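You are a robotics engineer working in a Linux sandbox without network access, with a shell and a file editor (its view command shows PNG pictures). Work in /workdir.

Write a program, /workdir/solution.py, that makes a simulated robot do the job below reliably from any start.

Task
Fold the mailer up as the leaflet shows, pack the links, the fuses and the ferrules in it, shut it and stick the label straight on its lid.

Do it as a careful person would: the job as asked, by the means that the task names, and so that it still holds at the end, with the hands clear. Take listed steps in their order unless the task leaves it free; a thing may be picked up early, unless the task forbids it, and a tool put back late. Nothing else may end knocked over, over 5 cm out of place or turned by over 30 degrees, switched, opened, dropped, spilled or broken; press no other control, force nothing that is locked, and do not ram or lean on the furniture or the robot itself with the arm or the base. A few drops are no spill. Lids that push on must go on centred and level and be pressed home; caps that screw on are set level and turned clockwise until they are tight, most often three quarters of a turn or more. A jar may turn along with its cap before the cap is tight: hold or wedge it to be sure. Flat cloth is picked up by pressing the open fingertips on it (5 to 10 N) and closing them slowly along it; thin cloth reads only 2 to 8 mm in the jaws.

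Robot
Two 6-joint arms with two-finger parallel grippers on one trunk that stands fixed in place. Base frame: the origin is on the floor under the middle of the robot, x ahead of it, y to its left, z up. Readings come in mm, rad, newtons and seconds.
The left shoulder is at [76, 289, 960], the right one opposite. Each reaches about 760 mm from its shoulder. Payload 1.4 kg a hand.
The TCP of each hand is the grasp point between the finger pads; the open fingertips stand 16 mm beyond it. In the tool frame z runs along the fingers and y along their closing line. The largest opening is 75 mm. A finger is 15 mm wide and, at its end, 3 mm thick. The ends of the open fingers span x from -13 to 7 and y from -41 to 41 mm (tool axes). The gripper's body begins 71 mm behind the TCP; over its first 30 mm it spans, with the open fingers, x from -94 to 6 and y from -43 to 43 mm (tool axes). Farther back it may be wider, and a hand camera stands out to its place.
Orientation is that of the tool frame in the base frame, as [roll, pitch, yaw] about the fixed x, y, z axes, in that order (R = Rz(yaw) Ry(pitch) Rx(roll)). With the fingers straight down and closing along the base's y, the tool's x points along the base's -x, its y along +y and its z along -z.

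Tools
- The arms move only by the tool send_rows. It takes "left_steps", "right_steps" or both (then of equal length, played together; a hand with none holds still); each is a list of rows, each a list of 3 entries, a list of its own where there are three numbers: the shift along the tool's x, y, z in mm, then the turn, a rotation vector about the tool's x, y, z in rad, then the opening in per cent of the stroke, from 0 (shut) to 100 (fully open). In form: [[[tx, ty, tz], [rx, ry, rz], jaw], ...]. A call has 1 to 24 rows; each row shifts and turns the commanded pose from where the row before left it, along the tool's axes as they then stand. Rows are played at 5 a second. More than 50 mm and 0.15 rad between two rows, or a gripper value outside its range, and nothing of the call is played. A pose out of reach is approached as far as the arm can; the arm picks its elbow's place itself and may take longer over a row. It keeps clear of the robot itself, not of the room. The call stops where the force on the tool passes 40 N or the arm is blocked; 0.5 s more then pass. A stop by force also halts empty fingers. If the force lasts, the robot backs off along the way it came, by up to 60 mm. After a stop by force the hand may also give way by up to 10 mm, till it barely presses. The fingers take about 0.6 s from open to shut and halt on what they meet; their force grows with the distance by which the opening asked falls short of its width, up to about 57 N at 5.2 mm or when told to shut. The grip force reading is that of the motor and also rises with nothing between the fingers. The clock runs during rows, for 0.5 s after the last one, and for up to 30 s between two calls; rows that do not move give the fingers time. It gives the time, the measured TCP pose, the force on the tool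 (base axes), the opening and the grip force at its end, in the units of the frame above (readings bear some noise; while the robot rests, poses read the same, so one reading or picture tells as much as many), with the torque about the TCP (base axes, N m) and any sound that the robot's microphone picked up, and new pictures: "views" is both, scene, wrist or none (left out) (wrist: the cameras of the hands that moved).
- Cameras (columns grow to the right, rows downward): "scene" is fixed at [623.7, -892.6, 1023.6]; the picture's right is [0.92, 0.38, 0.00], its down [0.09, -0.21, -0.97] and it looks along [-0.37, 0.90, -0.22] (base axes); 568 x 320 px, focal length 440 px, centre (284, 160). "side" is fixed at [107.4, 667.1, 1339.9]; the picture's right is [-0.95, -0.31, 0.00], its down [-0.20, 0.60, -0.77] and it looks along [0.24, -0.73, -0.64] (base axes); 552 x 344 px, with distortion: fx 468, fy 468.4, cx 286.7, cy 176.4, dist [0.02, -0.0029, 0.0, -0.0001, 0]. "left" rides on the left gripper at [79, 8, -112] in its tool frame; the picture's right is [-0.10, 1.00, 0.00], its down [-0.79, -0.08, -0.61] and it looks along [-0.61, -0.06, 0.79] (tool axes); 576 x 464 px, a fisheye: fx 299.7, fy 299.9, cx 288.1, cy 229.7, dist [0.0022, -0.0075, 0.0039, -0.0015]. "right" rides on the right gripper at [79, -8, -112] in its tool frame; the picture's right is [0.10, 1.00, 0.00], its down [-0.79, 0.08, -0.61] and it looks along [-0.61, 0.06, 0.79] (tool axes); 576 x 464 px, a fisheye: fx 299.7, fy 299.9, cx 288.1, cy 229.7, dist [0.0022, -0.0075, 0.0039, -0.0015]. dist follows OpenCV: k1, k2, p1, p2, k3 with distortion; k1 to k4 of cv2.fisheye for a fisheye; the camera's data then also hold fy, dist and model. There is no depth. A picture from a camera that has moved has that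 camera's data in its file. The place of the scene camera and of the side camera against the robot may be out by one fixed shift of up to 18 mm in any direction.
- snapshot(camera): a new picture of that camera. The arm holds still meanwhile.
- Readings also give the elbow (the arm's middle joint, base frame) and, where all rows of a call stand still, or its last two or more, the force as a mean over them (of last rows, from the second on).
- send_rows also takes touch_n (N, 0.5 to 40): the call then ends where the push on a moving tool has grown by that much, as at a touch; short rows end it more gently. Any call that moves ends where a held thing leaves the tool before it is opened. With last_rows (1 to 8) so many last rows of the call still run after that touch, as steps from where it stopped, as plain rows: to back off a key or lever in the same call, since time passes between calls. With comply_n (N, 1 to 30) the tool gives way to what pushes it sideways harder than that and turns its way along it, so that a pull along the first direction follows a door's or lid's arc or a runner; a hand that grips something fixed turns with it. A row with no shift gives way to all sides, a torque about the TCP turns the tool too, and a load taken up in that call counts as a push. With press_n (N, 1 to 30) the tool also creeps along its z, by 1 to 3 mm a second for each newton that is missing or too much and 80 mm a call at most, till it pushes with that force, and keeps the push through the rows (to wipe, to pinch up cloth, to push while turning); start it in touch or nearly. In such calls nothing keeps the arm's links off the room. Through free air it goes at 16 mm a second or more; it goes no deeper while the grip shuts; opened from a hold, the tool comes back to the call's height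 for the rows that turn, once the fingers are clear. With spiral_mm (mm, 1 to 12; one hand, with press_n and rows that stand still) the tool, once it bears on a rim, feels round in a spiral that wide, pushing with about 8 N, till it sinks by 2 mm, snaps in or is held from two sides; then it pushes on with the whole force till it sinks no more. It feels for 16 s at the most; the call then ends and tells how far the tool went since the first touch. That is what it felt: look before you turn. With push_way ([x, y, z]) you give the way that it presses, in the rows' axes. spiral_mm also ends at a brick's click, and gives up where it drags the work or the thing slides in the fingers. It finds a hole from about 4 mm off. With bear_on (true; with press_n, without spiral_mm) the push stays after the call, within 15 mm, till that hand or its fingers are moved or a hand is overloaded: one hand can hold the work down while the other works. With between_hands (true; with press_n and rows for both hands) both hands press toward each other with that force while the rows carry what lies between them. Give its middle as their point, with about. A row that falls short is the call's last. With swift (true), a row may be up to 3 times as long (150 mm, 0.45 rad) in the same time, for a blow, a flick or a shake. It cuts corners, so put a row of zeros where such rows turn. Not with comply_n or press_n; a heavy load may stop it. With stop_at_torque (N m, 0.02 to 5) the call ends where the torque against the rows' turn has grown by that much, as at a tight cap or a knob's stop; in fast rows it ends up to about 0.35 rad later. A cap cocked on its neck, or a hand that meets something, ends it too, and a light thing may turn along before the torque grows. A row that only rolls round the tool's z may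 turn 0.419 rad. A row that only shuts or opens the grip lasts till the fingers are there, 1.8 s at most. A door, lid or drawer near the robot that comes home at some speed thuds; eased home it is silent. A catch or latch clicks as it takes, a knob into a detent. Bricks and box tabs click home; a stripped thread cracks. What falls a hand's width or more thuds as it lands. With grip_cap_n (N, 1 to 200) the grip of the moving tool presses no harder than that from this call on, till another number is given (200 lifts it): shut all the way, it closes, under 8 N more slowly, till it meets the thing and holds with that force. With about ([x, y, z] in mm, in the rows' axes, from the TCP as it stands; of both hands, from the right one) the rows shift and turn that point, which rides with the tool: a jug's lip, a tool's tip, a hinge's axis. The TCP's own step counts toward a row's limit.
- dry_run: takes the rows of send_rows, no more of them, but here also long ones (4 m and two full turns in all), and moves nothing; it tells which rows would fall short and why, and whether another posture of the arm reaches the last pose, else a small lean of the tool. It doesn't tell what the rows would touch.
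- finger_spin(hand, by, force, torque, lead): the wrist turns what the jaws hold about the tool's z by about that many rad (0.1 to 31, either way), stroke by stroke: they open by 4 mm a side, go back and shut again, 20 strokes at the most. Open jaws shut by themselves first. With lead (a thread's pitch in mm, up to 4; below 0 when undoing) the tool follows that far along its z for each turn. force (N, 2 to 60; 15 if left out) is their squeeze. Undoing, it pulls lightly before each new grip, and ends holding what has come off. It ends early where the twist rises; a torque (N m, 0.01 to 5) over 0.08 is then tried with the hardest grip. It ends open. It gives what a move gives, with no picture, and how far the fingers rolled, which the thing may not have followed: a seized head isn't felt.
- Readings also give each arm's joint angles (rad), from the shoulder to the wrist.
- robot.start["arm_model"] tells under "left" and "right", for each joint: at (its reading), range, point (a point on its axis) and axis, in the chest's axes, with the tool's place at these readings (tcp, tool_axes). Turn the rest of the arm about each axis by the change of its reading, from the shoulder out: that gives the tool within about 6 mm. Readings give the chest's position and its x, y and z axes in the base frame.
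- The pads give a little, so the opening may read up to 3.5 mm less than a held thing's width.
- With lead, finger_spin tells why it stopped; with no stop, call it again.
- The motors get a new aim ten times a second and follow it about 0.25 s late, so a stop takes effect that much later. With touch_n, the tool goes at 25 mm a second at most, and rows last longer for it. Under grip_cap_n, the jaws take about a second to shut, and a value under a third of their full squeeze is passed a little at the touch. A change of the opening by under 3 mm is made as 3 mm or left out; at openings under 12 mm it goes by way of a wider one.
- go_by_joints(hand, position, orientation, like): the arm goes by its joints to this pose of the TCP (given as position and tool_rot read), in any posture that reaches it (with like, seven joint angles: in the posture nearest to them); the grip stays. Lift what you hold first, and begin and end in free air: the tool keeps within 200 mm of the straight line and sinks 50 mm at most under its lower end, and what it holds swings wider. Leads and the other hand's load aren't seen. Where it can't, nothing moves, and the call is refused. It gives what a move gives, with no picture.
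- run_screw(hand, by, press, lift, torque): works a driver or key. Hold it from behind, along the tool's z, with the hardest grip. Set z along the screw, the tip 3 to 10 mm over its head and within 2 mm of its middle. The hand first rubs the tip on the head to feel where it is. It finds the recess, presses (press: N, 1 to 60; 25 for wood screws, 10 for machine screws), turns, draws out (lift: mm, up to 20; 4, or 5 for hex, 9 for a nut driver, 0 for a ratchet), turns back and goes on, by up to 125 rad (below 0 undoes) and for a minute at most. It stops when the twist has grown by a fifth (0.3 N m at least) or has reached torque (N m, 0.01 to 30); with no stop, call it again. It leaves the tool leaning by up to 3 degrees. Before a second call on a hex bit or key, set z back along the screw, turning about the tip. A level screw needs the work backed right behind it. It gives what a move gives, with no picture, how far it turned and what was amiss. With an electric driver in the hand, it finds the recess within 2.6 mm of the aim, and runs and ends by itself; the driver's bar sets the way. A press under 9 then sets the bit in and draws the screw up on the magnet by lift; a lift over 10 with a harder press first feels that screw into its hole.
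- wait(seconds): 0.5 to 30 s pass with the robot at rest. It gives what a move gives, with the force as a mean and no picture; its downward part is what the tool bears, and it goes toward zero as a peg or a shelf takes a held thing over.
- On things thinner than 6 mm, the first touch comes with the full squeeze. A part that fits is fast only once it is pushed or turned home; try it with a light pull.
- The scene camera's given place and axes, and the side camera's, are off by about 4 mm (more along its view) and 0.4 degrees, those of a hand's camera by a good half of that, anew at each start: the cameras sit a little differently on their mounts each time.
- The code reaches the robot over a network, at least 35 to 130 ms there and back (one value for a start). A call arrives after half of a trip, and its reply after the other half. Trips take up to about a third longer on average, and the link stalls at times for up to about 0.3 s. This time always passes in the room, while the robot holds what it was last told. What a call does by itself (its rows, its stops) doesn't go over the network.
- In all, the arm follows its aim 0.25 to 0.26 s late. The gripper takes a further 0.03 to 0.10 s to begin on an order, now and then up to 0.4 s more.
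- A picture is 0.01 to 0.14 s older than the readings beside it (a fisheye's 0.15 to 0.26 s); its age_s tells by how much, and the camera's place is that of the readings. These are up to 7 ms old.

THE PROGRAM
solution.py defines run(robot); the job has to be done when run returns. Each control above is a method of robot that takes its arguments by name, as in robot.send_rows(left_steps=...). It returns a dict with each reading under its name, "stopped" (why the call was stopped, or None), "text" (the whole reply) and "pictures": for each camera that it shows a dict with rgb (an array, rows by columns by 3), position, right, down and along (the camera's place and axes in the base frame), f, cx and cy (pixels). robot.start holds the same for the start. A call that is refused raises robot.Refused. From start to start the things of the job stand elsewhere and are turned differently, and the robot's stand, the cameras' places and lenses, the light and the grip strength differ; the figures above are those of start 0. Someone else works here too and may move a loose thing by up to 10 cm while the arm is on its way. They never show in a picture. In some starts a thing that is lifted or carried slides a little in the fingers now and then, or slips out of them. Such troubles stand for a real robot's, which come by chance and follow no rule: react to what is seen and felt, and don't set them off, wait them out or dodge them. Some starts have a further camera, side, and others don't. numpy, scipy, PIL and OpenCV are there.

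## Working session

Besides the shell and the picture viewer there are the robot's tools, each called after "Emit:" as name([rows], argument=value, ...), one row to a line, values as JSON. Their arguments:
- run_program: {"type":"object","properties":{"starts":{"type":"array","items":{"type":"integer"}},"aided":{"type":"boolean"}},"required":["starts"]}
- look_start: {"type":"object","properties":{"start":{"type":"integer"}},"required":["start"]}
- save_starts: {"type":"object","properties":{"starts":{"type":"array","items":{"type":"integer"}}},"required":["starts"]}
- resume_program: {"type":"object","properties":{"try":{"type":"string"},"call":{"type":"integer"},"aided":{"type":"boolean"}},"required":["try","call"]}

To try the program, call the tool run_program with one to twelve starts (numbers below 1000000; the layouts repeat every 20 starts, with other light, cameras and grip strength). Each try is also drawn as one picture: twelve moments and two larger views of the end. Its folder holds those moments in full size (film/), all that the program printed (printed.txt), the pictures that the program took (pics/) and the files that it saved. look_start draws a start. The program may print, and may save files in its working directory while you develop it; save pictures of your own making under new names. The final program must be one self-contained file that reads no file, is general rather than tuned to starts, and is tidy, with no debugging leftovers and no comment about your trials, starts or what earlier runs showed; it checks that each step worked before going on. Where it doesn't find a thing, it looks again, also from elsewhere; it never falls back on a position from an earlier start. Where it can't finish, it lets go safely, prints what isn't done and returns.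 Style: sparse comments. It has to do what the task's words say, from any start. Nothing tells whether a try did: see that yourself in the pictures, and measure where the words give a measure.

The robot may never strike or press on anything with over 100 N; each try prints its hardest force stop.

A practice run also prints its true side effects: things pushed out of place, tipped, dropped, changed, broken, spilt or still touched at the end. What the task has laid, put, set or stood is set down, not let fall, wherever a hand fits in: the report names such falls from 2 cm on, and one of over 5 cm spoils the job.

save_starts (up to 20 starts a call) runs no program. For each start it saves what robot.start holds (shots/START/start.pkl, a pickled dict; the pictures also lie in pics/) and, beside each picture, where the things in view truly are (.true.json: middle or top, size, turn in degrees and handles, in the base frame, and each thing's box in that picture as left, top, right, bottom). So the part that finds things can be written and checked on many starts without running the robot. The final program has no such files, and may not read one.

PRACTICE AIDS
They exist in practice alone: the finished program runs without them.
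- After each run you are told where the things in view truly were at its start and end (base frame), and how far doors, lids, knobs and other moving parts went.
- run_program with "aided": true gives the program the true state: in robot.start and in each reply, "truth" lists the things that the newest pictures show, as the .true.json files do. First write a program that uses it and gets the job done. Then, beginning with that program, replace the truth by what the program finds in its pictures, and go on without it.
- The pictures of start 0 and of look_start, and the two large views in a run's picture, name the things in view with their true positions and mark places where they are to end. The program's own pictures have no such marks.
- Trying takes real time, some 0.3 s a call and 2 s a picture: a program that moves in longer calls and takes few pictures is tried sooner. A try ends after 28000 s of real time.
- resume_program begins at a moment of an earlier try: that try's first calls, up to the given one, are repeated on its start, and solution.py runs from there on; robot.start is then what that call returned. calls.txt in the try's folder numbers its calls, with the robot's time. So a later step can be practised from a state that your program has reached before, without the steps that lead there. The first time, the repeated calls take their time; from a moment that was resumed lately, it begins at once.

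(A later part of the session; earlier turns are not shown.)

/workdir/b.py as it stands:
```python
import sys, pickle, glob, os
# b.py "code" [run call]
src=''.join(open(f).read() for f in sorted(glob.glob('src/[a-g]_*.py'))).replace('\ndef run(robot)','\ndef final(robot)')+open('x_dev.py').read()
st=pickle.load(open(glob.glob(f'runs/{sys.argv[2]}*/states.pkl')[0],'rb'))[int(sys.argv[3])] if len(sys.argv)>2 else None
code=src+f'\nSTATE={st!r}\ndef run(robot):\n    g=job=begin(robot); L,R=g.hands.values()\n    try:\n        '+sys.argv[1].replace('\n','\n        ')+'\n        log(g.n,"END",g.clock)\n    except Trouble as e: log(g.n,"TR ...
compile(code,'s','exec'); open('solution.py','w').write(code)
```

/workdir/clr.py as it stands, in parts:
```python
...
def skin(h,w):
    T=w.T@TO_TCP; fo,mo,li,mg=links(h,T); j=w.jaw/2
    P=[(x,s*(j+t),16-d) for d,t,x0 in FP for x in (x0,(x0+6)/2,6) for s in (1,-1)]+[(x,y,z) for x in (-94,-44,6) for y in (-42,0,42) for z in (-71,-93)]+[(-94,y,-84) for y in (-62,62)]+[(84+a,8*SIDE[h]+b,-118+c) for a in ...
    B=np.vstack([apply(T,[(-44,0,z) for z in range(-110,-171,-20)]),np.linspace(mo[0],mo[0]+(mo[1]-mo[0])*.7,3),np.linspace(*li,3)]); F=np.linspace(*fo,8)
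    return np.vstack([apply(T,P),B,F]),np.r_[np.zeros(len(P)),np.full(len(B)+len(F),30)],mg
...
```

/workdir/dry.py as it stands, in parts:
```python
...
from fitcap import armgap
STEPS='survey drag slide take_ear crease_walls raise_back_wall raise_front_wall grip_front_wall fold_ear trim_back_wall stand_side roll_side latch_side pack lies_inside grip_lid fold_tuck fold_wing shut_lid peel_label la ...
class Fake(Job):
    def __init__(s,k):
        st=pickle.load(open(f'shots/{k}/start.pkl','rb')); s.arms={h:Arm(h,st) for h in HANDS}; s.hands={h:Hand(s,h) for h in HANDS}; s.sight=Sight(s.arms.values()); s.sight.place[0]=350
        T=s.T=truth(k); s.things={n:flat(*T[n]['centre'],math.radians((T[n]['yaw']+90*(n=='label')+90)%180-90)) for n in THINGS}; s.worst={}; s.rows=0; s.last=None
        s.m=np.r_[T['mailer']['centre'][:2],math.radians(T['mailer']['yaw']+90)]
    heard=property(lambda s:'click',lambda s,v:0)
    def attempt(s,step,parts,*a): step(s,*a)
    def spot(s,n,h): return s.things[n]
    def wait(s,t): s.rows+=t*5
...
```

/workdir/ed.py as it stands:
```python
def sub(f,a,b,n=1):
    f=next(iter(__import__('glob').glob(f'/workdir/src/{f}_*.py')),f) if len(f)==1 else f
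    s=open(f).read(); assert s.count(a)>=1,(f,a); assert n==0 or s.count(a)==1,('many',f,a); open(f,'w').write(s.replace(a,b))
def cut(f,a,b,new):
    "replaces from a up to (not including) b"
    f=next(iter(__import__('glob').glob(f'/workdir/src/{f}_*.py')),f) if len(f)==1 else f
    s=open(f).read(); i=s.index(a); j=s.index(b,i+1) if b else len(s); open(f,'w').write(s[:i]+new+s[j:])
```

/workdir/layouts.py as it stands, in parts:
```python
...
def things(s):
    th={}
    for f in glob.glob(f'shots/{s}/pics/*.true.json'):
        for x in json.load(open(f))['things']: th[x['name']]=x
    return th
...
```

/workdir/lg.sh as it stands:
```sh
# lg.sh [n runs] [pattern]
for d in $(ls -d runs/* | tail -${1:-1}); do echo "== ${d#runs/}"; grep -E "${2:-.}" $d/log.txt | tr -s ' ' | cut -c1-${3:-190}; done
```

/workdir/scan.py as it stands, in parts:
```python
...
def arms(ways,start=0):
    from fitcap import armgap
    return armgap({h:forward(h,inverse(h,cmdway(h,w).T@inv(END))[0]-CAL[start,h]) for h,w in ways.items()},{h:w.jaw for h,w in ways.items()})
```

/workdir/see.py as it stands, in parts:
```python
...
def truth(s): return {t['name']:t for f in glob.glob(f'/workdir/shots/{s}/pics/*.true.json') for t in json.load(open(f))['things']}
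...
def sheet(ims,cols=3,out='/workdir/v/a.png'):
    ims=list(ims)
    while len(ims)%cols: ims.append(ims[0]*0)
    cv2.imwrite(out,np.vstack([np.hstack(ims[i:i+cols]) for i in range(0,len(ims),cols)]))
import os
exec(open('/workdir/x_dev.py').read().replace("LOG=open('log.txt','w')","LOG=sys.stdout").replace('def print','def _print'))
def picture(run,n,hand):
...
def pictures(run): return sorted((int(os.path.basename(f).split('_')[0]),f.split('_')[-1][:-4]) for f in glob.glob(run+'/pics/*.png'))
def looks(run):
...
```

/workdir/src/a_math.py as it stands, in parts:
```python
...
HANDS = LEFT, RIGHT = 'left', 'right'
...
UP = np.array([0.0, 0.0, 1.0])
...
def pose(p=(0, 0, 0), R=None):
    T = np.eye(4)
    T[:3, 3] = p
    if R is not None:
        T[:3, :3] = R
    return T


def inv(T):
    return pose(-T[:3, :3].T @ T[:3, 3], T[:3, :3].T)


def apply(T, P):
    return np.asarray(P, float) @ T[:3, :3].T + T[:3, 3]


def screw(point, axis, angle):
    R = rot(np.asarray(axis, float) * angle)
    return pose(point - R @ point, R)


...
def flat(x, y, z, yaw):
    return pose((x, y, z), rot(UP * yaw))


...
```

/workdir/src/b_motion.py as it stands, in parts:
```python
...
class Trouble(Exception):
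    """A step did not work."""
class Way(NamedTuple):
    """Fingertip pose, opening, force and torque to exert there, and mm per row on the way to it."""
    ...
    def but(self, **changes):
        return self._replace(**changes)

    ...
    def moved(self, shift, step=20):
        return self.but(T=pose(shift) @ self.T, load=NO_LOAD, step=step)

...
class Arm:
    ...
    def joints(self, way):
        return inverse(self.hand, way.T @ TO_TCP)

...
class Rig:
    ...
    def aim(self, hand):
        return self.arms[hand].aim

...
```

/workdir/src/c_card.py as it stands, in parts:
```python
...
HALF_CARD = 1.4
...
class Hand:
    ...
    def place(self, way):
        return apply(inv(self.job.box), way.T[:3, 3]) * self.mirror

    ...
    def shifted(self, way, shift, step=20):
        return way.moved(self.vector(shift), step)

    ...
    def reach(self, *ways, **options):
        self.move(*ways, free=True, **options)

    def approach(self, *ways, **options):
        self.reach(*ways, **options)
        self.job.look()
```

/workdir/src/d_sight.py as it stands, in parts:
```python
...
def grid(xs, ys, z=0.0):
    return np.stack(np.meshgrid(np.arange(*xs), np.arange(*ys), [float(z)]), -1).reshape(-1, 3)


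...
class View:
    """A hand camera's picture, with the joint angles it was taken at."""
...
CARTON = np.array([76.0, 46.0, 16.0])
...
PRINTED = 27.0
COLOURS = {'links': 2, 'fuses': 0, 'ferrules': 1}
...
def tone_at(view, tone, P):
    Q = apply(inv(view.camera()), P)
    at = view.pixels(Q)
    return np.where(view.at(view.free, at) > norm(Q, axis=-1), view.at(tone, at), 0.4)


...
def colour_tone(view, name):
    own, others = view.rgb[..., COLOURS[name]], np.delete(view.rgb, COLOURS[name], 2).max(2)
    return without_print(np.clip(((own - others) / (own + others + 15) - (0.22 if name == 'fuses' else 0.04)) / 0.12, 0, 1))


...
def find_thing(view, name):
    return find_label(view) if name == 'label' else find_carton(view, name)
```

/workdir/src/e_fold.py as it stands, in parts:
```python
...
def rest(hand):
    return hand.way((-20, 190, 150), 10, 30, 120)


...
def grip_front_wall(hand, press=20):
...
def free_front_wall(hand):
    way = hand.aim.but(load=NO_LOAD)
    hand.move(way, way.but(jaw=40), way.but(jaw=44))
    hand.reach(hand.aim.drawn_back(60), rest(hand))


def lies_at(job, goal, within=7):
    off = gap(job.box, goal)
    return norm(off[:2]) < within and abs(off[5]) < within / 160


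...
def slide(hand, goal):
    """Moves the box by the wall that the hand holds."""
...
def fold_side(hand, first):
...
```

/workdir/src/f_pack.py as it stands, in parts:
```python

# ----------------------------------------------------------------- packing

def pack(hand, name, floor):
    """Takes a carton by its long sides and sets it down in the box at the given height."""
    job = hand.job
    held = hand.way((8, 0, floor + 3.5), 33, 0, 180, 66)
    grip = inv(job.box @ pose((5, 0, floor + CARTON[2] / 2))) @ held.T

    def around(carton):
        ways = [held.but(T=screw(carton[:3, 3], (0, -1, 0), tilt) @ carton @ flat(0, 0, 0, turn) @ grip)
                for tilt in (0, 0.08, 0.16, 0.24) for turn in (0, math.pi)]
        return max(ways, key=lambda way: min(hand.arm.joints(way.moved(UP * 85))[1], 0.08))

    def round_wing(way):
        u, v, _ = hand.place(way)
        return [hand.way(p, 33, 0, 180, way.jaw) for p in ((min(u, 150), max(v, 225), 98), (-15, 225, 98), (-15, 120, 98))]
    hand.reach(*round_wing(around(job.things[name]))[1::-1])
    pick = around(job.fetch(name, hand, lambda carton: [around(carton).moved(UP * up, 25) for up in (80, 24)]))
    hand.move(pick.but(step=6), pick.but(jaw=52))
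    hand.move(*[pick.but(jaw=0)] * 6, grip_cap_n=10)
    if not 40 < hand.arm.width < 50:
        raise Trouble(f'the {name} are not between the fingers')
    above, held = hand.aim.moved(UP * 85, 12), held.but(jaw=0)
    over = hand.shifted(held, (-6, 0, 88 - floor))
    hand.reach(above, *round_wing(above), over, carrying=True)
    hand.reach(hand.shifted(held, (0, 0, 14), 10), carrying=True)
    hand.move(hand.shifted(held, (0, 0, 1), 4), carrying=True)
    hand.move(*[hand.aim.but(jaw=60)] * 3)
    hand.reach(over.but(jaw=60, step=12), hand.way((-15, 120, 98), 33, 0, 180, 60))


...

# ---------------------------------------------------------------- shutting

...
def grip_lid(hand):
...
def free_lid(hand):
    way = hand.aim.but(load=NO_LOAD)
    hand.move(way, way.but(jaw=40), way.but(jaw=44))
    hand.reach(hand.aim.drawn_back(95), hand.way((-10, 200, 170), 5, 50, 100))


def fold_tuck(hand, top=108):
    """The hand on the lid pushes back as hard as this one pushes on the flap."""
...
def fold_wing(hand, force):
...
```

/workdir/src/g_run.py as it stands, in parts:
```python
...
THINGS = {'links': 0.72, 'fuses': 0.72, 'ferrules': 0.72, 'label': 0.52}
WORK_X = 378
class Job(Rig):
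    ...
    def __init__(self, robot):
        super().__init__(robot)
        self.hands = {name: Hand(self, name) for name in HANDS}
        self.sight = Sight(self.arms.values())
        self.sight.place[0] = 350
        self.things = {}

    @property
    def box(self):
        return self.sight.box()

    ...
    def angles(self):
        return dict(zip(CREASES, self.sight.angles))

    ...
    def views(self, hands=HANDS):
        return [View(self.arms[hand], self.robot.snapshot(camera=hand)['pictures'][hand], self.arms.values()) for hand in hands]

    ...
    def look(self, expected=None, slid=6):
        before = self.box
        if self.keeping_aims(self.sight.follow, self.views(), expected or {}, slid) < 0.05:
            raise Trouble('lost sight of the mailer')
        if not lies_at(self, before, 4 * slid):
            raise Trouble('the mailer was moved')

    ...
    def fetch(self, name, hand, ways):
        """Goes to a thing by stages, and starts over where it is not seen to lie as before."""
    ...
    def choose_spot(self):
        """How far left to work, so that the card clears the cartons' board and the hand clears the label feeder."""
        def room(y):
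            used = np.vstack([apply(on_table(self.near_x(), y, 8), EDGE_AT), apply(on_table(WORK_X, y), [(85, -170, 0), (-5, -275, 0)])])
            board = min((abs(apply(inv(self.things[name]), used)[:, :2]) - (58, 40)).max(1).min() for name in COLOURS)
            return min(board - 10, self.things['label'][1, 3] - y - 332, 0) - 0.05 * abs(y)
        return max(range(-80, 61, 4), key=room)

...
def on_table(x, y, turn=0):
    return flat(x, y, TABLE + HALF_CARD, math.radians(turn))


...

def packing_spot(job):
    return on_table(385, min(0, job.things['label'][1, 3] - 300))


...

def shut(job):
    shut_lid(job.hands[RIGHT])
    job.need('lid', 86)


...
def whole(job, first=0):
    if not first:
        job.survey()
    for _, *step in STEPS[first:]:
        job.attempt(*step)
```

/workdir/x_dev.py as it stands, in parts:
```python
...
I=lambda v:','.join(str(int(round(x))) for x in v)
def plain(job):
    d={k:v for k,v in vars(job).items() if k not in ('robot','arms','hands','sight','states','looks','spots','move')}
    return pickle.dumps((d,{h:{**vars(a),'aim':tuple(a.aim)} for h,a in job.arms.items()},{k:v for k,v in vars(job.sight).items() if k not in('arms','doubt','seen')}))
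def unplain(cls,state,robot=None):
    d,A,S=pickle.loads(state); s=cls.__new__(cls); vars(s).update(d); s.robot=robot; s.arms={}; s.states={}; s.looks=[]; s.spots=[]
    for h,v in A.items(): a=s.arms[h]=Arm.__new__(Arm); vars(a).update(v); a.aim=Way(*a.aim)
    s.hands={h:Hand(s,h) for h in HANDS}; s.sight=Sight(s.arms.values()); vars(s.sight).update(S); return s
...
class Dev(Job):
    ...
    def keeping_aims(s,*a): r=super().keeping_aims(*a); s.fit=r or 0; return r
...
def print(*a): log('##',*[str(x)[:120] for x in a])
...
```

```bash
cd /workdir && ./lg.sh 2 | grep -vE "look \| e-?[0-4],-?[0-4],-?[01]$"
```

```text
== 106_start3
 14 spot label 374,409,795
14 surveyed box246,37,-14,0 gauge -4,3,0,0,0,0 li2,1 fu6,8 fe3,1 la-2,6
14 drag t=24
 22 look box301,53,1,0 | e-1,2,1
35 crease_walls l t=44
 48 look LbackE=21 | e0,4,1 LbackE+2(21)
 65 look box304,51,2,1 front=27 LbackE=44 | e-4,3,1 front+2(27)? LbackE+1(9)
 77 look back=29 LbackE=22 | e-1,6,1 back-0(51) LbackE+1(9)
78 raise_back_wall l t=118
 89 look back=90 LbackE=-20 RbackE=-22 Rwing=-6 | e-3,1,1 back-1(74)? LbackE-0(18) RbackE+1(18) Rwing+5
90 drag t=155
 93 look | e-5,3,0
 98 look box371,48,1,0 | e-3,4,0
 102 look box380,47,0,0 | e-3,4,1
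107 raise_front_wall l t=171
 123 look front=88 back=86 LfrontE=-14 RfrontE=-14 | e-2,3,1 front-2(92)? LfrontE+2(13) RfrontE+1(10)
124 grip_front_wall l t=216
130 slide l t=226
 133 look box386,55,0,0 | e-5,2,1
136 fold_ear r 1 True t=234
 143 look back=76 RbackE=97 | e-2,5,0 RbackE-1(13)
144 fold_ear r -1 False t=255
 150 look RfrontE=72 | e-2,2,0 RfrontE-3(16)
## Trying again: the right front ear stands at 69 degrees
151 withdraw l t=279
153 withdraw r t=286
 156 look box373,64,-2,0 LfrontE=-10 | e-4,4,1 RfrontE-2(18) RbackE-1(15)? Router+0(50)? Rinner+1(30)
157 grip_front_wall l t=290
163 slide l t=300
 166 look box387,54,0,0 | e-4,2,1
169 fold_ear r 1 True t=308
169 fold_ear r -1 False t=308
 175 look RfrontE=100 | e-3,3,0 RfrontE-7(7)
176 trim_back_wall r t=328
 181 look back=91 | e-3,3,0 back+0(123) RfrontE-6
 187 look back=84 | e-3,3,0 back-0(132)
 193 look back=88 | e-3,2,0 back-0(133)
195 stand_side r t=360
 203 look Rinner=25 | e-4,3,1 Rinner+1(27)
 209 look Router=86 Rtop=10 Rinner=49 | e-3,4,0 Router-1(35) Rinner-1(15)
210 roll_side r t=386
 ! 212 stopped in row 17 (right hand): the held thing left the tool; the commanded pose is now the measured one
214 latch_side r t=398
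 ! 216 heard: click
 221 look RfrontE=90 RbackE=89 Router=90 Rtop=95 Rinner=85 | e-3,4,0
224 grip_front_wall r t=423
230 slide r t=432
 233 look box384,3,0,0 | e-4,3,1
236 fold_ear l 1 False t=441
 243 look LbackE=98 | e-4,3,1 LbackE-2(10)
244 fold_ear l -1 False t=462
 250 look LfrontE=99 | e-3,4,1 LfrontE-6(6)
252 stand_side l t=489
 260 look Linner=23 | e-4,3,1 Linner-2(29)
 266 look Louter=86 Ltop=10 Linner=46 | e-4,3,0 Louter-1(43) Linner-1(14)
267 roll_side l t=514
 ! 269 stopped in row 16 (left hand): the held thing left the tool; the commanded pose is now the measured one
271 latch_side l t=526
 ! 274 stopped in row 8 (left hand): the held thing left the tool; the commanded pose is now the measured one
 ! 276 heard: click
 281 look box384,0,-1,0 LfrontE=90 LbackE=90 Louter=90 Ltop=94 Linner=85 | e-4,5,1
282 slide r t=555
 285 look box388,-4,1,0 | e-4,2,0
289 pack r links t=566
 292 spot links -8,-2,0,1 box384,-6,1,0
 294 spot links -8,-2,0,1 
302 lies_inside l links t=594
 305 look links@11,0,10,1,0 | e-2,3,0
## Trying again: the links are not in the box
308 withdraw l t=598
309 withdraw r t=600
313 pack r links t=605
 316 spot links False 
 319 spot links -7,-6,6,0 
 321 spot links False box387,-3,2,0
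 324 spot links -8,-7,6,0 
 326 spot links False 
 329 spot links -9,-10,6,0 
 331 spot links False 
 334 spot links -9,-10,6,-1 
 336 spot links False 
 339 spot links -6,-7,6,0 
 341 spot links False 
 344 spot links -7,-7,6,0 
 346 spot links False 
 349 spot links -7,-8,6,0 
 351 spot links False 
 354 spot links -6,-10,6,0 
## Trying again: could not get to the links
354 withdraw l t=670
355 withdraw r t=672
359 pack r links t=676
 362 spot links False 
 365 spot links -8,-6,6,0 
 367 spot links False 
 370 spot links -8,-9,6,0 
 372 spot links False 
 375 spot links -9,-6,6,1 
 377 spot links False 
 380 spot links -10,-9,6,1 
 382 spot links False 
 385 spot links -9,-9,6,0 
 387 spot links False 
 390 spot links -8,-7,6,0 
 392 spot links False 
 395 spot links -8,-7,6,1 
 397 spot links False 
 400 spot links -9,-8,6,0 
## Trying again: could not get to the links
400 withdraw l t=744
401 withdraw r t=746
405 pack r links t=750
 408 spot links False 
 411 spot links -10,-7,6,0 
 413 spot links False 
 416 spot links -8,-8,6,0 
 418 spot links False 
 421 spot links -8,-7,6,0 
 423 spot links False 
 426 spot links -9,-7,6,1 
 428 spot links False 
 431 spot links -8,-7,6,0 
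 433 spot links False 
 436 spot links -8,-6,6,1 
 438 spot links False 
 441 spot links -9,-5,6,0 
 443 spot links False 
 446 spot links -8,-6,6,1 
446 TROUBLE could not get to the links
== 106_start6
12 surveyed box301,89,2,0 gauge 2,-1,0,0,0,0 li0,-1 fu0,2 fe1,1 la-1,1
12 drag t=13
 20 look box304,26,5,0 | e2,1,0
 24 look box306,14,8,0 | e1,1,0
29 crease_walls l t=33
 42 look LbackE=23 | e2,0,1 LbackE+1(25)
 59 look front=28 LbackE=43 | e3,0,0 FIT0.26 front+1(29)? LbackE+2(9)
 63 look | e4,-1,0 FIT0.28
 71 look back=28 LbackE=24 | e4,1,1 back-1(75)? LbackE-0(13)
72 raise_back_wall l t=106
 83 look box309,15,8,0 back=154 LbackE=-21 RbackE=-23 | e5,1,1 back-64(79)? LbackE+0(17) RbackE+0(17)
84 drag t=143
 92 look box368,12,1,0 | e5,2,0
97 raise_front_wall l t=156
 100 look | e5,0,0
 113 look front=89 back=86 LfrontE=-16 RfrontE=-16 | e7,2,0 front-2(97)? LfrontE+1(16) RfrontE+1(15)
114 grip_front_wall l t=200
 117 look | e5,2,0
120 slide l t=209
122 fold_ear r 1 True t=213
 129 look box373,13,1,0 back=78 RbackE=93 links@125,-133,16,3,0 | e5,2,0 RbackE-1(16)
130 fold_ear r -1 False t=235
 136 look RfrontE=99 | e6,1,1 RfrontE-3(10)
137 trim_back_wall r t=258
 142 look back=88 | e5,2,1 back-1(135)
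144 stand_side r t=272
 152 look Rinner=24 | e5,0,1 Rinner-1(19)
 158 look Router=86 Rtop=10 Rinner=46 | e4,-1,1 Router-1(53) Rinner-1(18)
159 roll_side r t=297
 ! 161 stopped in row 15 (right hand): the held thing left the tool; the commanded pose is now the measured one
163 latch_side r t=309
 ! 164 heard: click
 169 look RfrontE=90 RbackE=89 Router=90 Rtop=95 Rinner=85 | e5,1,0
172 grip_front_wall r t=330
 175 look | e6,1,1
178 slide r t=338
180 fold_ear l 1 False t=342
 187 look box378,12,1,0 LbackE=90 | e6,1,0 LbackE-2(9)
188 fold_ear l -1 False t=363
 194 look LfrontE=102 | e6,0,0 LfrontE-10(3)
196 stand_side l t=390
 204 look Linner=26 | e6,0,0 Linner-2(29)
 210 look Louter=85 Ltop=10 Linner=53 | e4,1,0 Louter-0(44) Linner-1(13)
211 roll_side l t=415
213 latch_side l t=423
 ! 215 heard: click
 220 look LfrontE=90 Louter=90 Ltop=95 Linner=85 | e7,-1,1
221 slide r t=442
 224 look box373,0,0,0 | e5,1,0
228 pack r links t=453
 231 spot links False 
 234 spot links 7,2,0,1 
 236 spot links False 
 239 spot links 7,2,0,0 
 241 spot links False 
 244 spot links 8,2,0,1 
 246 spot links False 
 249 spot links 8,2,0,1 
 251 spot links False 
 254 spot links 8,2,0,1 
 256 spot links False 
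 259 spot links 8,3,0,0 
 261 spot links False 
 264 spot links 7,2,0,0 
 266 spot links False 
 269 spot links 7,2,0,1 
## Trying again: could not get to the links
269 withdraw l t=510
270 withdraw r t=512
 273 look | e6,1,0
274 pack r links t=516
 277 spot links False 
 280 spot links 6,2,0,0 
 282 spot links False 
 285 spot links 6,2,0,1 
 287 spot links False 
 290 spot links 5,2,0,0 
 292 spot links False 
 295 spot links 9,4,0,0 
 297 spot links False 
 300 spot links 6,2,0,0 
 302 spot links False 
 305 spot links 6,2,0,0 
 307 spot links False 
 310 spot links 5,4,0,1 
 312 spot links False 
 315 spot links 6,2,0,0 
## Trying again: could not get to the links
315 withdraw l t=573
316 withdraw r t=576
 319 look | e6,1,0
320 pack r links t=580
 323 spot links False 
 326 spot links 5,2,0,0 
 328 spot links False 
 331 spot links 5,2,0,1 
 333 spot links False 
 336 spot links 5,2,0,0 
 338 spot links False 
 341 spot links 5,2,0,0 
 343 spot links False 
 346 spot links 6,2,0,1 
 348 spot links False 
 351 spot links 4,2,0,0 
 353 spot links False 
 356 spot links 4,2,0,0 
 358 spot links False 
 361 spot links 5,2,0,1 
## Trying again: could not get to the links
361 withdraw l t=638
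362 withdraw r t=640
 365 look | e6,1,0
366 pack r links t=644
 369 spot links False 
 372 spot links 5,2,0,1 
 374 spot links False 
 377 spot links 5,2,0,1 
 379 spot links False 
 382 spot links 4,2,0,1 
 384 spot links False 
 387 spot links 4,2,0,0 
 389 spot links False 
 392 spot links 4,2,0,1 
 394 spot links False 
 397 spot links 4,2,0,1 
 399 spot links False 
 402 spot links 5,3,0,1 
 404 spot links False 
 407 spot links 5,2,0,1 
407 TROUBLE could not get to the links
```

```bash
cd /workdir && cat > t.py <<'E'
from see import *
def sp(run):
    for rec in pickle.load(open(run+'/spots.pkl','rb')):
        j=unplain(Dev,rec['before']); p=rec['pic']; p={**p,'rgb':cv2.imdecode(p['rgb'],1)}
        yield rec,j,View(j.arms[rec['hand']],p,j.arms.values())
def show(v,k=1):
    im=np.uint8(v.lens['rgb'][...,::-1]).copy()
    for c in cv2.findContours(np.uint8(v.free<5000),cv2.RETR_LIST,1)[0]: cv2.polylines(im,[c],True,(255,120,0))
    return im
ims=[]
for run,ks in (('runs/106_start3',(0,1)),('runs/106_start6',(0,1))):
    S=list(sp(run))
    for k in ks:
        rec,j,v=S[k]; pl,sc=find_thing(v,rec['name']); print(sc, pl is not None and pl[:3,3], rec['true']['centre'])
        ims.append(show(v))
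P=pictures('runs/106_start3'); 
L=[r for r in looks('runs/106_start3') if r[0]['m']==305][0]
ims+= [show(v) for v in L[2]()]
sheet(ims)
E
./r t.py
```

```text
0.909127 [ 497.8 -177.1  737. ] [511.0, -176.0, 737.0]
0.81678927 [ 497.4 -177.1  737. ] [511.0, -176.0, 737.0]
0.37815976 [ 459.8 -136.6  737. ] [500.0, -118.0, 737.0]
0.9161595 [ 508.  -117.8  737. ] [500.0, -118.0, 737.0]
```

View /workdir/v/a.png

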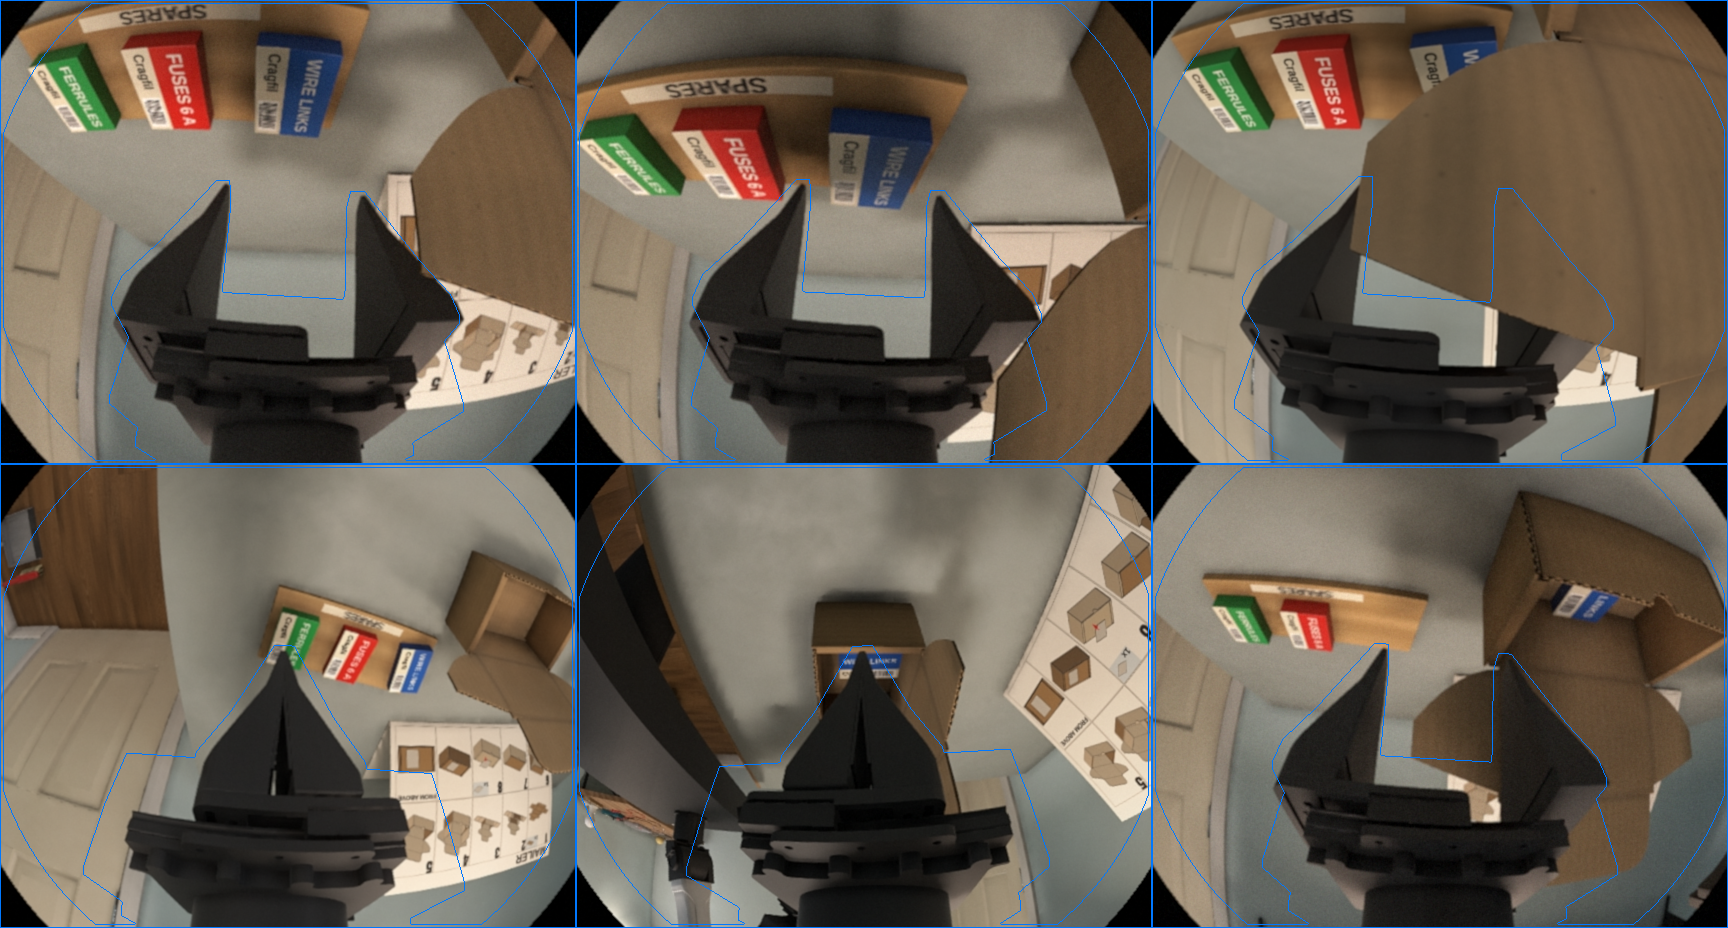

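```bash
cd /workdir && cat clr.py | head -30; cat > t.py <<'E'
from see import *
for k in range(20):
    T=truth(k); print(k,*[f"{n[:2]}{I(T[n]['centre'][:2])}/{T[n]['yaw']:.0f}" for n in ['mailer',*THINGS]],end=' | ' if k%2==0 else '\n')
E
./r t.py
```

```text
# design aid: clearances of ways against the card. from clr import *; g=rig(); ...
import glob,sys,pickle
exec(''.join(open(f).read() for f in sorted(glob.glob('/workdir/src/[a-c]_*.py'))))
np.set_printoptions(precision=1,suppress=True,linewidth=170)
FP=np.array([(0,2,-3.5),(16,4.5,-13),(30,7,-22),(50,15,-38),(68,23,-62),(76,23.5,-94),(87,23.5,-94)])
def _grid(P,st=5):
    P=np.array(P,float); G=np.stack(np.meshgrid(np.arange(P[:,0].min(),P[:,0].max(),st),np.arange(P[:,1].min(),P[:,1].max(),st)),-1).reshape(-1,2)
    G=G[[cv2.pointPolygonTest(np.float32(P),tuple(map(float,p)),False)>0 for p in G]]
    Ed=np.vstack([np.linspace(a,b,int(norm(a-b)/2)+2) for a,b in zip(P,np.roll(P,1,0))]); G=np.vstack([G.reshape(-1,2),Ed]); return np.c_[G,np.zeros(len(G))]
GRID={n:_grid(p.outline) for n,p in PANELS.items()}
def ang(**A):
    o={}
    for k,v in A.items():
        for n in PANELS:
            if k.replace('_',' ') in n and not(k=='lid' and n!='lid'): o[n]=v
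    return o
BOXED=dict(wall=90,ear=90)
def card(M,A): F=panel_frames(A); return {n:apply(M@F[n],GRID[n]) for n in PANELS}
def seg(P,a,b): t=np.clip((P-a)@(b-a)/((b-a)@(b-a)),0,1); return norm(P-a-t[:,None]*(b-a),axis=1)
def box(P,c,h): q=abs(P-c)-h; return norm(np.maximum(q,0),axis=1)+np.minimum(q.max(1),0)
def cyl(P,a,b,r):
    e=unit(b-a); t=(P-a)@e; q=np.c_[norm(P-a-t[:,None]*e,axis=1)-r,abs(t-norm(b-a)/2)-norm(b-a)/2]; return norm(np.maximum(q,0),axis=1)+np.minimum(q.max(1),0)
def links(h,T):
    q,mg=inverse(h,T); A=pose((0,300*SIDE[h],0)); ways=np.array([[0,0,-SIDE[h]],[0,1,0],[0,1,0],[0,1,0]],float); out=[]
    for at,w,a in zip(JOINT_AT,ways,q-JOINT_ZERO): A=A@screw(at,w,a); out.append(A)
    return apply(out[2],[(140,0,1284),(325,0,1284)]),apply(out[3],[(399,0,1320),(399,0,1380)]),apply(out[3],[(325,0,1284),(399,0,1330)]),mg
def sdf(h,w,P,tip=0):
    T=w.T@TO_TCP; Q=apply(inv(T),P); d=16-Q[:,2]; y=abs(Q[:,1])-w.jaw/2; fo,mo,li,mg=links(h,T); A=np.array
    q=np.c_[np.maximum(tip-d,d-87),np.maximum(Q[:,0]-6,(np.interp(d,FP[:,0],FP[:,2])-Q[:,0])*.75),np.maximum(-y,(y-np.interp(d,FP[:,0],FP[:,1]))*.95)]
    return {'finger':norm(np.maximum(q,0),axis=1)+np.minimum(q.max(1),0),'palm':np.minimum(box(Q,(-44,0,-82),(50,42,11)),box(Q,(-82,0,-84),(12,62,10))),'neck':cyl(Q,A([-44,0,-90.]),A([-44,0,-190.]),29),
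0 ma279,31/-111 li483,-191/5 fu489,-269/5 fe495,-346/5 la397,340/-91 | 1 ma307,-41/-77 li493,-207/-4 fu488,-284/-4 fe482,-362/-4 la393,342/-90
2 ma270,-45/-112 li463,-273/3 fu467,-351/3 fe470,-429/3 la396,298/-91 | 3 ma246,37/-104 li511,-176/-8 fu501,-253/-8 fe490,-331/-8 la377,401/-88
4 ma412,105/-65 li583,-169/-5 fu576,-247/-5 fe569,-324/-5 la474,366/-89 | 5 ma351,0/-80 li543,-144/-4 fu537,-222/-4 fe531,-300/-4 la442,405/-91
6 ma301,89/-88 li503,-129/-11 fu489,-206/-11 fe475,-282/-11 la403,416/-91 | 7 ma414,-27/-95 li561,-272/0 fu561,-350/0 fe561,-428/0 la486,326/-89
8 ma301,21/-89 li514,-378/-96 fu436,-370/-96 fe358,-362/-96 la445,427/-92 | 9 ma366,-40/-69 li618,-279/-8 fu607,-356/-8 fe595,-434/-8 la498,264/-92
10 ma333,52/-58 li489,-227/0 fu489,-305/0 fe488,-383/0 la377,363/-90 | 11 ma290,-90/-73 li505,-209/-1 fu503,-286/-1 fe501,-364/-1 la378,376/-90
12 ma424,65/-107 li577,-173/-4 fu572,-251/-4 fe567,-329/-4 la494,417/-90 | 13 ma317,-21/-68 li535,-149/-1 fu533,-227/-1 fe532,-305/-1 la433,360/-88
14 ma377,-18/-79 li598,-155/-5 fu591,-233/-5 fe584,-310/-5 la485,410/-91 | 15 ma354,-14/-70 li528,-247/12 fu544,-324/12 fe560,-400/12 la451,272/-90
16 ma324,10/-87 li565,-179/-4 fu560,-257/-4 fe554,-334/-4 la441,424/-91 | 17 ma381,100/-63 li594,-335/-93 fu517,-331/-93 fe439,-327/-93 la446,469/-91
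18 ma373,-69/-83 li608,-224/0 fu608,-302/0 fe608,-380/0 la484,376/-91 | 19 ma256,53/-61 li487,-166/-3 fu483,-244/-3 fe480,-322/-3 la385,390/-89
```

```bash
cd /workdir && cat > t.py <<'E'
import dry,sys
from dry import *
class F(Fake):
    def move(s,paths,*a,**k):
        f=sys._getframe(1); names=[]
        while f: names.append(f.f_code.co_name); f=f.f_back
        if 'fold_ear' in names and RIGHT in paths:
            for w in paths[RIGHT]:
                Q,rad,mg=clr.skin(RIGHT,w); d=np.min([(clr.box(apply(inv(s.things[n]),Q),(0,0,-4),(45,30,12))-rad) for n in COLOURS],0)
                if d.min()<12: print(s.sight.place*(1,1,57),'tip',s.hands[RIGHT].place(w),'pt',apply(inv(s.box),Q[d.argmin()]),round(d.min()))
        super().move(paths,*a,**k)
for k in (6,5,13,19):
    print(k); g=F(k); m=sys.modules['see']; m.tone_at=lambda *a:np.ones(999); m.colour_tone=lambda *a:0; whole(g)
E
./r t.py
```

```text
6
[378.  16.   0.] tip [ 90.8 138.   28. ] pt [  84.8 -139.3   26.5] 3
[378.  16.   0.] tip [ 90.8 106.   12. ] pt [  93.9 -120.7   19.9] -4
[378.  16.   0.] tip [ 63.9 114.1   8. ] pt [  85.1 -140.9   24.2] 1
[378.  16.   0.] tip [ 56.5 115.9   6.7] pt [  77.7 -142.7   22.9] 2
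[378.  16.   0.] tip [ 43.3 115.2   4. ] pt [ 109.5 -247.8   30.6] 7
[378.  16.   0.] tip [ 31.8 109.1   4. ] pt [  70.2 -252.2   30.6] 10
5
[378.  24.   0.] tip [ 90.8 106.   12. ] pt [ 112.  -132.9   28.2] 11
[378.  24.   0.] tip [ 63.9 114.1   8. ] pt [ 155.3 -230.7   34.5] 11
[378.  24.   0.] tip [ 56.5 115.9   6.7] pt [ 148.  -232.6   33.2] 10
[378.  24.   0.] tip [ 43.3 115.2   4. ] pt [ 109.5 -247.8   30.6] 8
13
[378.  12.   0.] tip [ 90.8 106.   12. ] pt [ 112.  -132.9   28.2] 5
[378.  12.   0.] tip [ 63.9 114.1   8. ] pt [ 155.3 -230.7   34.5] 11
[378.  12.   0.] tip [ 56.5 115.9   6.7] pt [ 148.  -232.6   33.2] 10
[378.  12.   0.] tip [ 43.3 115.2   4. ] pt [ 109.5 -247.8   30.6] 7
19
[378.  56.   0.] tip [ 63.9 114.1   8. ] pt [ 155.3 -230.7   34.5] 11
[378.  56.   0.] tip [ 56.5 115.9   6.7] pt [ 148.  -232.6   33.2] 10
[378.  56.   0.] tip [ 43.3 115.2   4. ] pt [ 109.5 -247.8   30.6] 7
[378.  56.   0.] tip [ 31.8 109.1   4. ] pt [  70.2 -252.2   30.6] 7
```

```bash
cd /workdir && cat > t.py <<'E'
from ed import *
sub('g',"[(85, -170, 0), (-5, -275, 0)]","[(88, -125, 0), (85, -160, 0), (-5, -275, 0)]")
cut('f',"def pack(hand","# ------------------------------------------------------------"+"---- shutting",'''def over_box(hand, jaw=60, step=25):
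    return hand.way((2, 0, 92), 33, 0, 180, jaw, step=step)


def round_wing(hand, jaw=60):
    return [hand.way((-15, v, 98), 33, 0, 180, jaw) for v in (120, 225)]


def pack(hand, name, floor):
    """Takes a carton by its long sides and sets it down in the box at the given height."""
    job = hand.job
    held = hand.way((8, 0, floor + 3.5), 33, 0, 180, 66)
    grip = inv(job.box @ pose((1, 0, floor + CARTON[2] / 2))) @ held.T

    def around(carton):
        ways = [held.but(T=screw(carton[:3, 3], (0, -1, 0), tilt) @ carton @ flat(0, 0, 0, turn) @ grip)
                for tilt in (0, 0.08, 0.16, 0.24) for turn in (0, math.pi)]
        way = max(ways, key=lambda way: min(hand.arm.joints(way.moved(UP * 85))[1], 0.08))
        if hand.place(way)[1] < WING_ROOM - 25:
            raise Trouble(f'the {name} lie too near the box')
        return way

    def beside(way):
        u, v, _ = hand.place(way)
        return hand.way((min(u, 150), max(v, 225), 98), 33, 0, 180, way.jaw)
    hand.reach(*round_wing(hand), beside(around(job.things[name])))
    pick = around(job.fetch(name, hand, lambda carton: [around(carton).moved(UP * up, 25) for up in (80, 24)]))
    hand.move(pick.but(step=6), pick.but(jaw=52))
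    hand.move(*[pick.but(jaw=0)] * 6, grip_cap_n=10)
    if not 40 < hand.arm.width < 50:
        raise Trouble(f'the {name} are not between the fingers')
    above, held = hand.aim.moved(UP * 85, 12), held.but(jaw=0)
    hand.reach(above, beside(above), *round_wing(hand, 0)[::-1], over_box(hand, 0), carrying=True)
    hand.reach(hand.shifted(held, (0, 0, 14), 10), carrying=True)
    hand.move(hand.shifted(held, (0, 0, 1), 4), carrying=True)
    hand.move(*[hand.aim.but(jaw=60)] * 3)
    hand.reach(over_box(hand, step=12))


def lies_inside(hand, name):
    """Looks into the box for a carton's colour."""
    hand.approach(over_box(hand))
    view = hand.job.views([hand.name])[0]
    inside = apply(hand.job.box, grid((-44, 45, 2), (-66, 67, 2), 25))
    return np.sum(tone_at(view, colour_tone(view, name), inside) > 0.6) * 4 > 0.2 * CARTON[0] * PRINTED


''')
sub('f',"def over_box(","WING_ROOM = 200\n\n\ndef over_box(")
cut('g',"def packing_spot","def shut(job)",'''def packing_spot(job, name):
    return on_table(385, np.clip(job.things[name][1, 3] + WING_ROOM, 0, 130))


def close_side(job, side):
    hand, y = job.hands[side], job.choose_spot()
    grip_front_wall(hand.other)
    if job.angles[side + ' wall top'] < 80:
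        slide(hand.other, on_table(WORK_X, y if side == RIGHT else min(y, job.things['label'][1, 3] - 400)))
        fold_side(hand, side == RIGHT)
    if side == LEFT:
        slide(hand.other, packing_spot(job, next(iter(COLOURS))))
    free_front_wall(hand.other)


def bring(job, spot):
    right = job.hands[RIGHT]
    if not lies_at(job, spot, 20):
        right.reach(rest(right))
        grip_front_wall(right)
        slide(right, spot)
        free_front_wall(right)


def put_in(job, name):
    right = job.hands[RIGHT]
    if lies_inside(right, name):
        return
    if right.place(Way(job.things[name], 0))[1] < WING_ROOM - 15 or not lies_at(job, on_table(385, np.clip(job.box[1, 3], 0, 130)), 25):
        right.reach(round_wing(right)[0])
        bring(job, packing_spot(job, name))
    pack(right, name, HALF_CARD + CARTON[2] * list(COLOURS).index(name))
    if not lies_inside(right, name):
        raise Trouble(f'the {name} are not in the box')


def fold_flaps(job):
    left, right = job.hands.values()
    right.reach(round_wing(right)[0], rest(right))
    bring(job, on_table(385, min(0, job.things['label'][1, 3] - 300)))
    if job.angles['right lid wing'] < 83:
        grip_lid(left)
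        if job.angles['tuck flap'] < 40:
            fold_tuck(right)
        fold_wing(right, 2.4)
        right.reach(rest(right))
        free_lid(left)
    if job.angles['left lid wing'] < 83:
        grip_front_wall(right)
        fold_wing(left, 3.8)
        left.reach(rest(left))
        free_front_wall(right)


''')
sub('dry.py',"m.tone_at=lambda *a:np.ones(999); m.colour_tone=lambda *a:0;","m.tone_at=lambda *a:np.ones(999)*(sys._getframe(2).f_lineno>sys._getframe(2).f_code.co_firstlineno+3); m.colour_tone=lambda *a:0;")
E
./r t.py && time python3 dry.py
```

```text
Traceback (most recent call last):
  File "/workdir/dry.py", line 40, in <module>
    g=Fake(k); m=sys.modules['see']; m.tone_at=lambda *a:np.ones(999)*(sys._getframe(2).f_lineno>sys._getframe(2).f_code.co_firstlineno+3); m.colour_tone=lambda *a:0; whole(g)
                                                                                                                                                                       ~~~~~^^^
  File "<string>", line 1681, in whole
  File "/workdir/dry.py", line 12, in attempt
    def attempt(s,step,parts,*a): step(s,*a)
                                  ~~~~^^^^^^
  File "<string>", line 1632, in put_in
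see.Trouble: the links are not in the box

real	0m3.328s
user	0m3.020s
sys	0m0.059s
```

```bash
cd /workdir && cat > t.py <<'E'
from ed import *
sub('dry.py',"m.tone_at=lambda *a:np.ones(999)*(sys._getframe(2).f_lineno>sys._getframe(2).f_code.co_firstlineno+3); m.colour_tone=lambda *a:0; whole(g)","whole(g)")
sub('dry.py',"class Fake(Job):","import itertools; flip=itertools.cycle((False,True))\ndef inside(hand,name): hand.reach(over_box(hand)); return next(flip)\nsys.modules['see'].lies_inside=inside\nclass Fake(Job):")
sub('dry.py',"lies_inside grip","inside grip")
sub('g',"""        before = self.box
        if self.keeping_aims(self.sight.follow, self.views(), expected or {}, slid) < 0.05:""","""        before, self.seen = self.box, dict(zip(HANDS, self.views()))
        if self.keeping_aims(self.sight.follow, list(self.seen.values()), expected or {}, slid) < 0.05:""")
sub('g',"        self.things = {}\n","        self.things, self.seen = {}, {}\n")
sub('f',"view = hand.job.views([hand.name])[0]\n    inside","view = hand.job.seen[hand.name]\n    inside")
sub('x_dev.py',"'states','looks','spots','move')","'states','looks','spots','move','seen')")
E
./r t.py && time python3 dry.py
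```

```text
seconds 671.4
crease_walls Lslab 9 -1@0 -1@1 -1@2 -1@3 -1@6
raise_back_wall Lfeeder 4 4@9 4@15 6@7 7@0
raise_front_wall Lslab 20 3@0 3@1 3@2 3@3 3@4
fold_ear Rslab 20 2@0 2@1 2@2 2@3 2@4
fold_ear Rcarton 7 5@0 5@13 6@19 7@1 7@2
fold_ear Lslab 20 2@0 2@1 2@2 2@3 2@4
grip_lid Lfeeder 2 4@2 4@15
fold_tuck Lfeeder 1 8@2
fold_flaps Lfeeder 1 8@2
free_lid Lfeeder 2 4@2 4@15
drag Lfeeder 1 5@4
crease_walls Rcarton 1 5@17
raise_back_wall Rcarton 1 6@17
real	1m11.281s
user	1m5.796s
sys	0m0.171s
```

```bash
cd /workdir && python3 b.py "g.fix=0; slide(R, packing_spot(g,'links')); free_front_wall(R); whole(g,4)" 106_start6 220
```

```text
Traceback (most recent call last):
  File "/workdir/b.py", line 4, in <module>
    st=pickle.load(open(glob.glob(f'runs/{sys.argv[2]}*/states.pkl')[0],'rb'))[int(sys.argv[3])] if len(sys.argv)>2 else None
       ~~~~~~~~~~~~~~~~~~~~~~~~~~~~~~~~~~~~~~~~~~~~~~~~~~~~~~~~~~~~~~~~~~~~~~~^^^^^^^^^^^^^^^^^^
KeyError: 220
```

Emit:
resume_program(try="106_start6", call=220, aided=true)

```text
start 6: the program crashed; ended at 442 s after 0 calls; force stops 0; side effects: mb box front is still touched; picture: runs/107_start6/film.png
truly, at the start (base frame, mm): mailer middle [301.0, 89.0, 721.0], turned -88.0 degrees; links middle [503.0, -129.0, 737.0], turned -11.0 degrees; mailer inside top [305.0, 89.0, 723.0], turned -88.0 degrees; fuses middle [489.0, -206.0, 737.0], turned -11.0 degrees; ferrules middle [475.0, -282.0, 737.0], turned -11.0 degrees; label middle [403.0, 416.0, 795.0], turned -91.0 degrees; mailer left back ear middle [383.0, 194.0, 721.0], turned to 0.0 degrees (shut 90.0, open 0.0); mailer left outer wall middle [297.0, 208.0, 721.0], turned to -0.0 degrees (shut 90.0, open 0.0); mailer left wall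 top middle [296.0, 247.0, 721.0], turned to -0.0 degrees (shut 90.0, open 0.0); mailer back wall middle [388.0, 92.0, 721.0], turned to -0.0 degrees (shut 90.0, open 0.0); mailer left inner wall middle [295.0, 285.0, 721.0], turned to -0.0 degrees (shut 90.0, open 0.0); mailer left lid wing middle [469.0, 192.0, 721.0], turned to 0.0 degrees (shut 90.0, open 0.0); mailer left front ear middle [212.0, 189.0, 721.0], turned to -0.0 degrees (shut 90.0, open 0.0); mailer lid middle [473.0, 94.0, 721.0], turned to -0.0 degrees (shut 90.0, open 0.0); mailer front wall middle [214.0, 87.0, 721.0], turned to 0.0 degrees (shut 90.0, open 0.0); mailer right back ear middle [389.0, -11.0, 721.0], turned to 0.0 degrees (shut 90.0, open 0.0)
truly, at the end (base frame, mm): mailer middle [379.0, 12.0, 722.0], turned -90.0 degrees; links middle [500.0, -118.0, 737.0], turned 4.0 degrees; mailer inside top [383.0, 12.0, 723.0], turned -90.0 degrees; fuses middle [490.0, -209.0, 737.0], turned -11.0 degrees; ferrules middle [475.0, -285.0, 737.0], turned -11.0 degrees; label middle [403.0, 416.0, 795.0], turned -91.0 degrees; mailer front wall middle [327.0, 11.0, 757.0], turned to 89.7 degrees (shut 90.0, open 0.0); mailer right front ear middle [351.0, -69.0, 756.0], turned to 89.5 degrees (shut 90.0, open 0.0); mailer right wall top middle [380.0, -68.0, 792.0], turned to 94.6 degrees (shut 90.0, open 0.0); mailer right inner wall middle [380.0, -65.0, 757.0], turned to 84.8 degrees (shut 90.0, open 0.0); mailer right outer wall middle [380.0, -72.0, 757.0], turned to 89.6 degrees (shut 90.0, open 0.0); mailer right back ear middle [409.0, -68.0, 756.0], turned to 89.5 degrees (shut 90.0, open 0.0); mailer back wall middle [431.0, 12.0, 757.0], turned to 89.4 degrees (shut 90.0,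 open 0.0); mailer lid middle [432.0, 12.0, 843.0], turned to -0.2 degrees (shut 90.0, open 0.0); mailer left front ear middle [349.0, 92.0, 756.0], turned to 89.5 degrees (shut 90.0, open 0.0); mailer right lid wing middle [432.0, -86.0, 842.0], turned to 0.4 degrees (shut 90.0, open 0.0)
truly, parts that move: mailer left back ear turns from 90 (shut) to 0 (open) degrees: 0 at the start, -50.6 to 151.7 on the way, 89.5 at the end; mailer left outer wall turns from 90 (shut) to 0 (open) degrees: -0 at the start, -0 to 90.3 on the way, 89.6 at the end; mailer left wall top turns from 90 (shut) to 0 (open) degrees: -0 at the start, -0.7 to 95 on the way, 94.6 at the end; mailer back wall turns from 90 (shut) to 0 (open) degrees: -0 at the start, -1.9 to 154.5 on the way, 89.4 at the end; mailer left inner wall turns from 90 (shut) to 0 (open) degrees: -0 at the start, -0 to 116.2 on the way, 84.8 at the end; mailer left lid wing turns from 90 (shut) to 0 (open) degrees: 0 at the start, 0 to 0 on the way, 0 at the end; mailer left front ear turns from 90 (shut) to 0 (open) degrees: -0 at the start, -16 to 172 on the way, 89.5 at the end; mailer lid turns from 90 (shut) to 0 (open) degrees: -0 at the start, -11.7 to 7.4 on the way, -0.2 at the end
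Traceback (most recent call last):
  File "solution.py", line 1778, in run
    g=job=begin(robot); L,R=g.hands.values()
          ~~~~~^^^^^^^
  File "solution.py", line 1766, in begin
    tap=Tap(robot); job=tap.job=unplain(Dev,STATE,tap) if STATE else Dev(tap); return job
                                                                     ~~~^^^^^
  File "solution.py", line 1697, in __init__
    super().__init__(robot)
    ~~~~~~~~~~~~~~~~^^^^^^^
  File "solution.py", line 1451, in __init__
    super().__init__(robot)
    ~~~~~~~~~~~~~~~~^^^^^^^
  File "solution.py", line 271, in __init__
    self.arms = {hand: Arm(hand, robot.start) for hand in HANDS}
                       ~~~^^^^^^^^^^^^^^^^^^^
  File "solution.py", line 207, in __init__
    self.mount = inv(self.command) @ camera_pose(reply['pictures'][hand])
                                                 ~~~~~~~~~~~~~~~~~^^^^^^
KeyError: 'left'
```

```bash
cd /workdir && ./lg.sh 1 | grep -vE "look \| e-?[0-7],-?[0-4],-?[01]$"
```

```text
== 107_start6
```

```bash
cd /workdir && python3 b.py "g.fix=0; slide(R, packing_spot(g,'links')); free_front_wall(R); whole(g,4)" 106_start6 221 && echo ok
```

```text
ok
```

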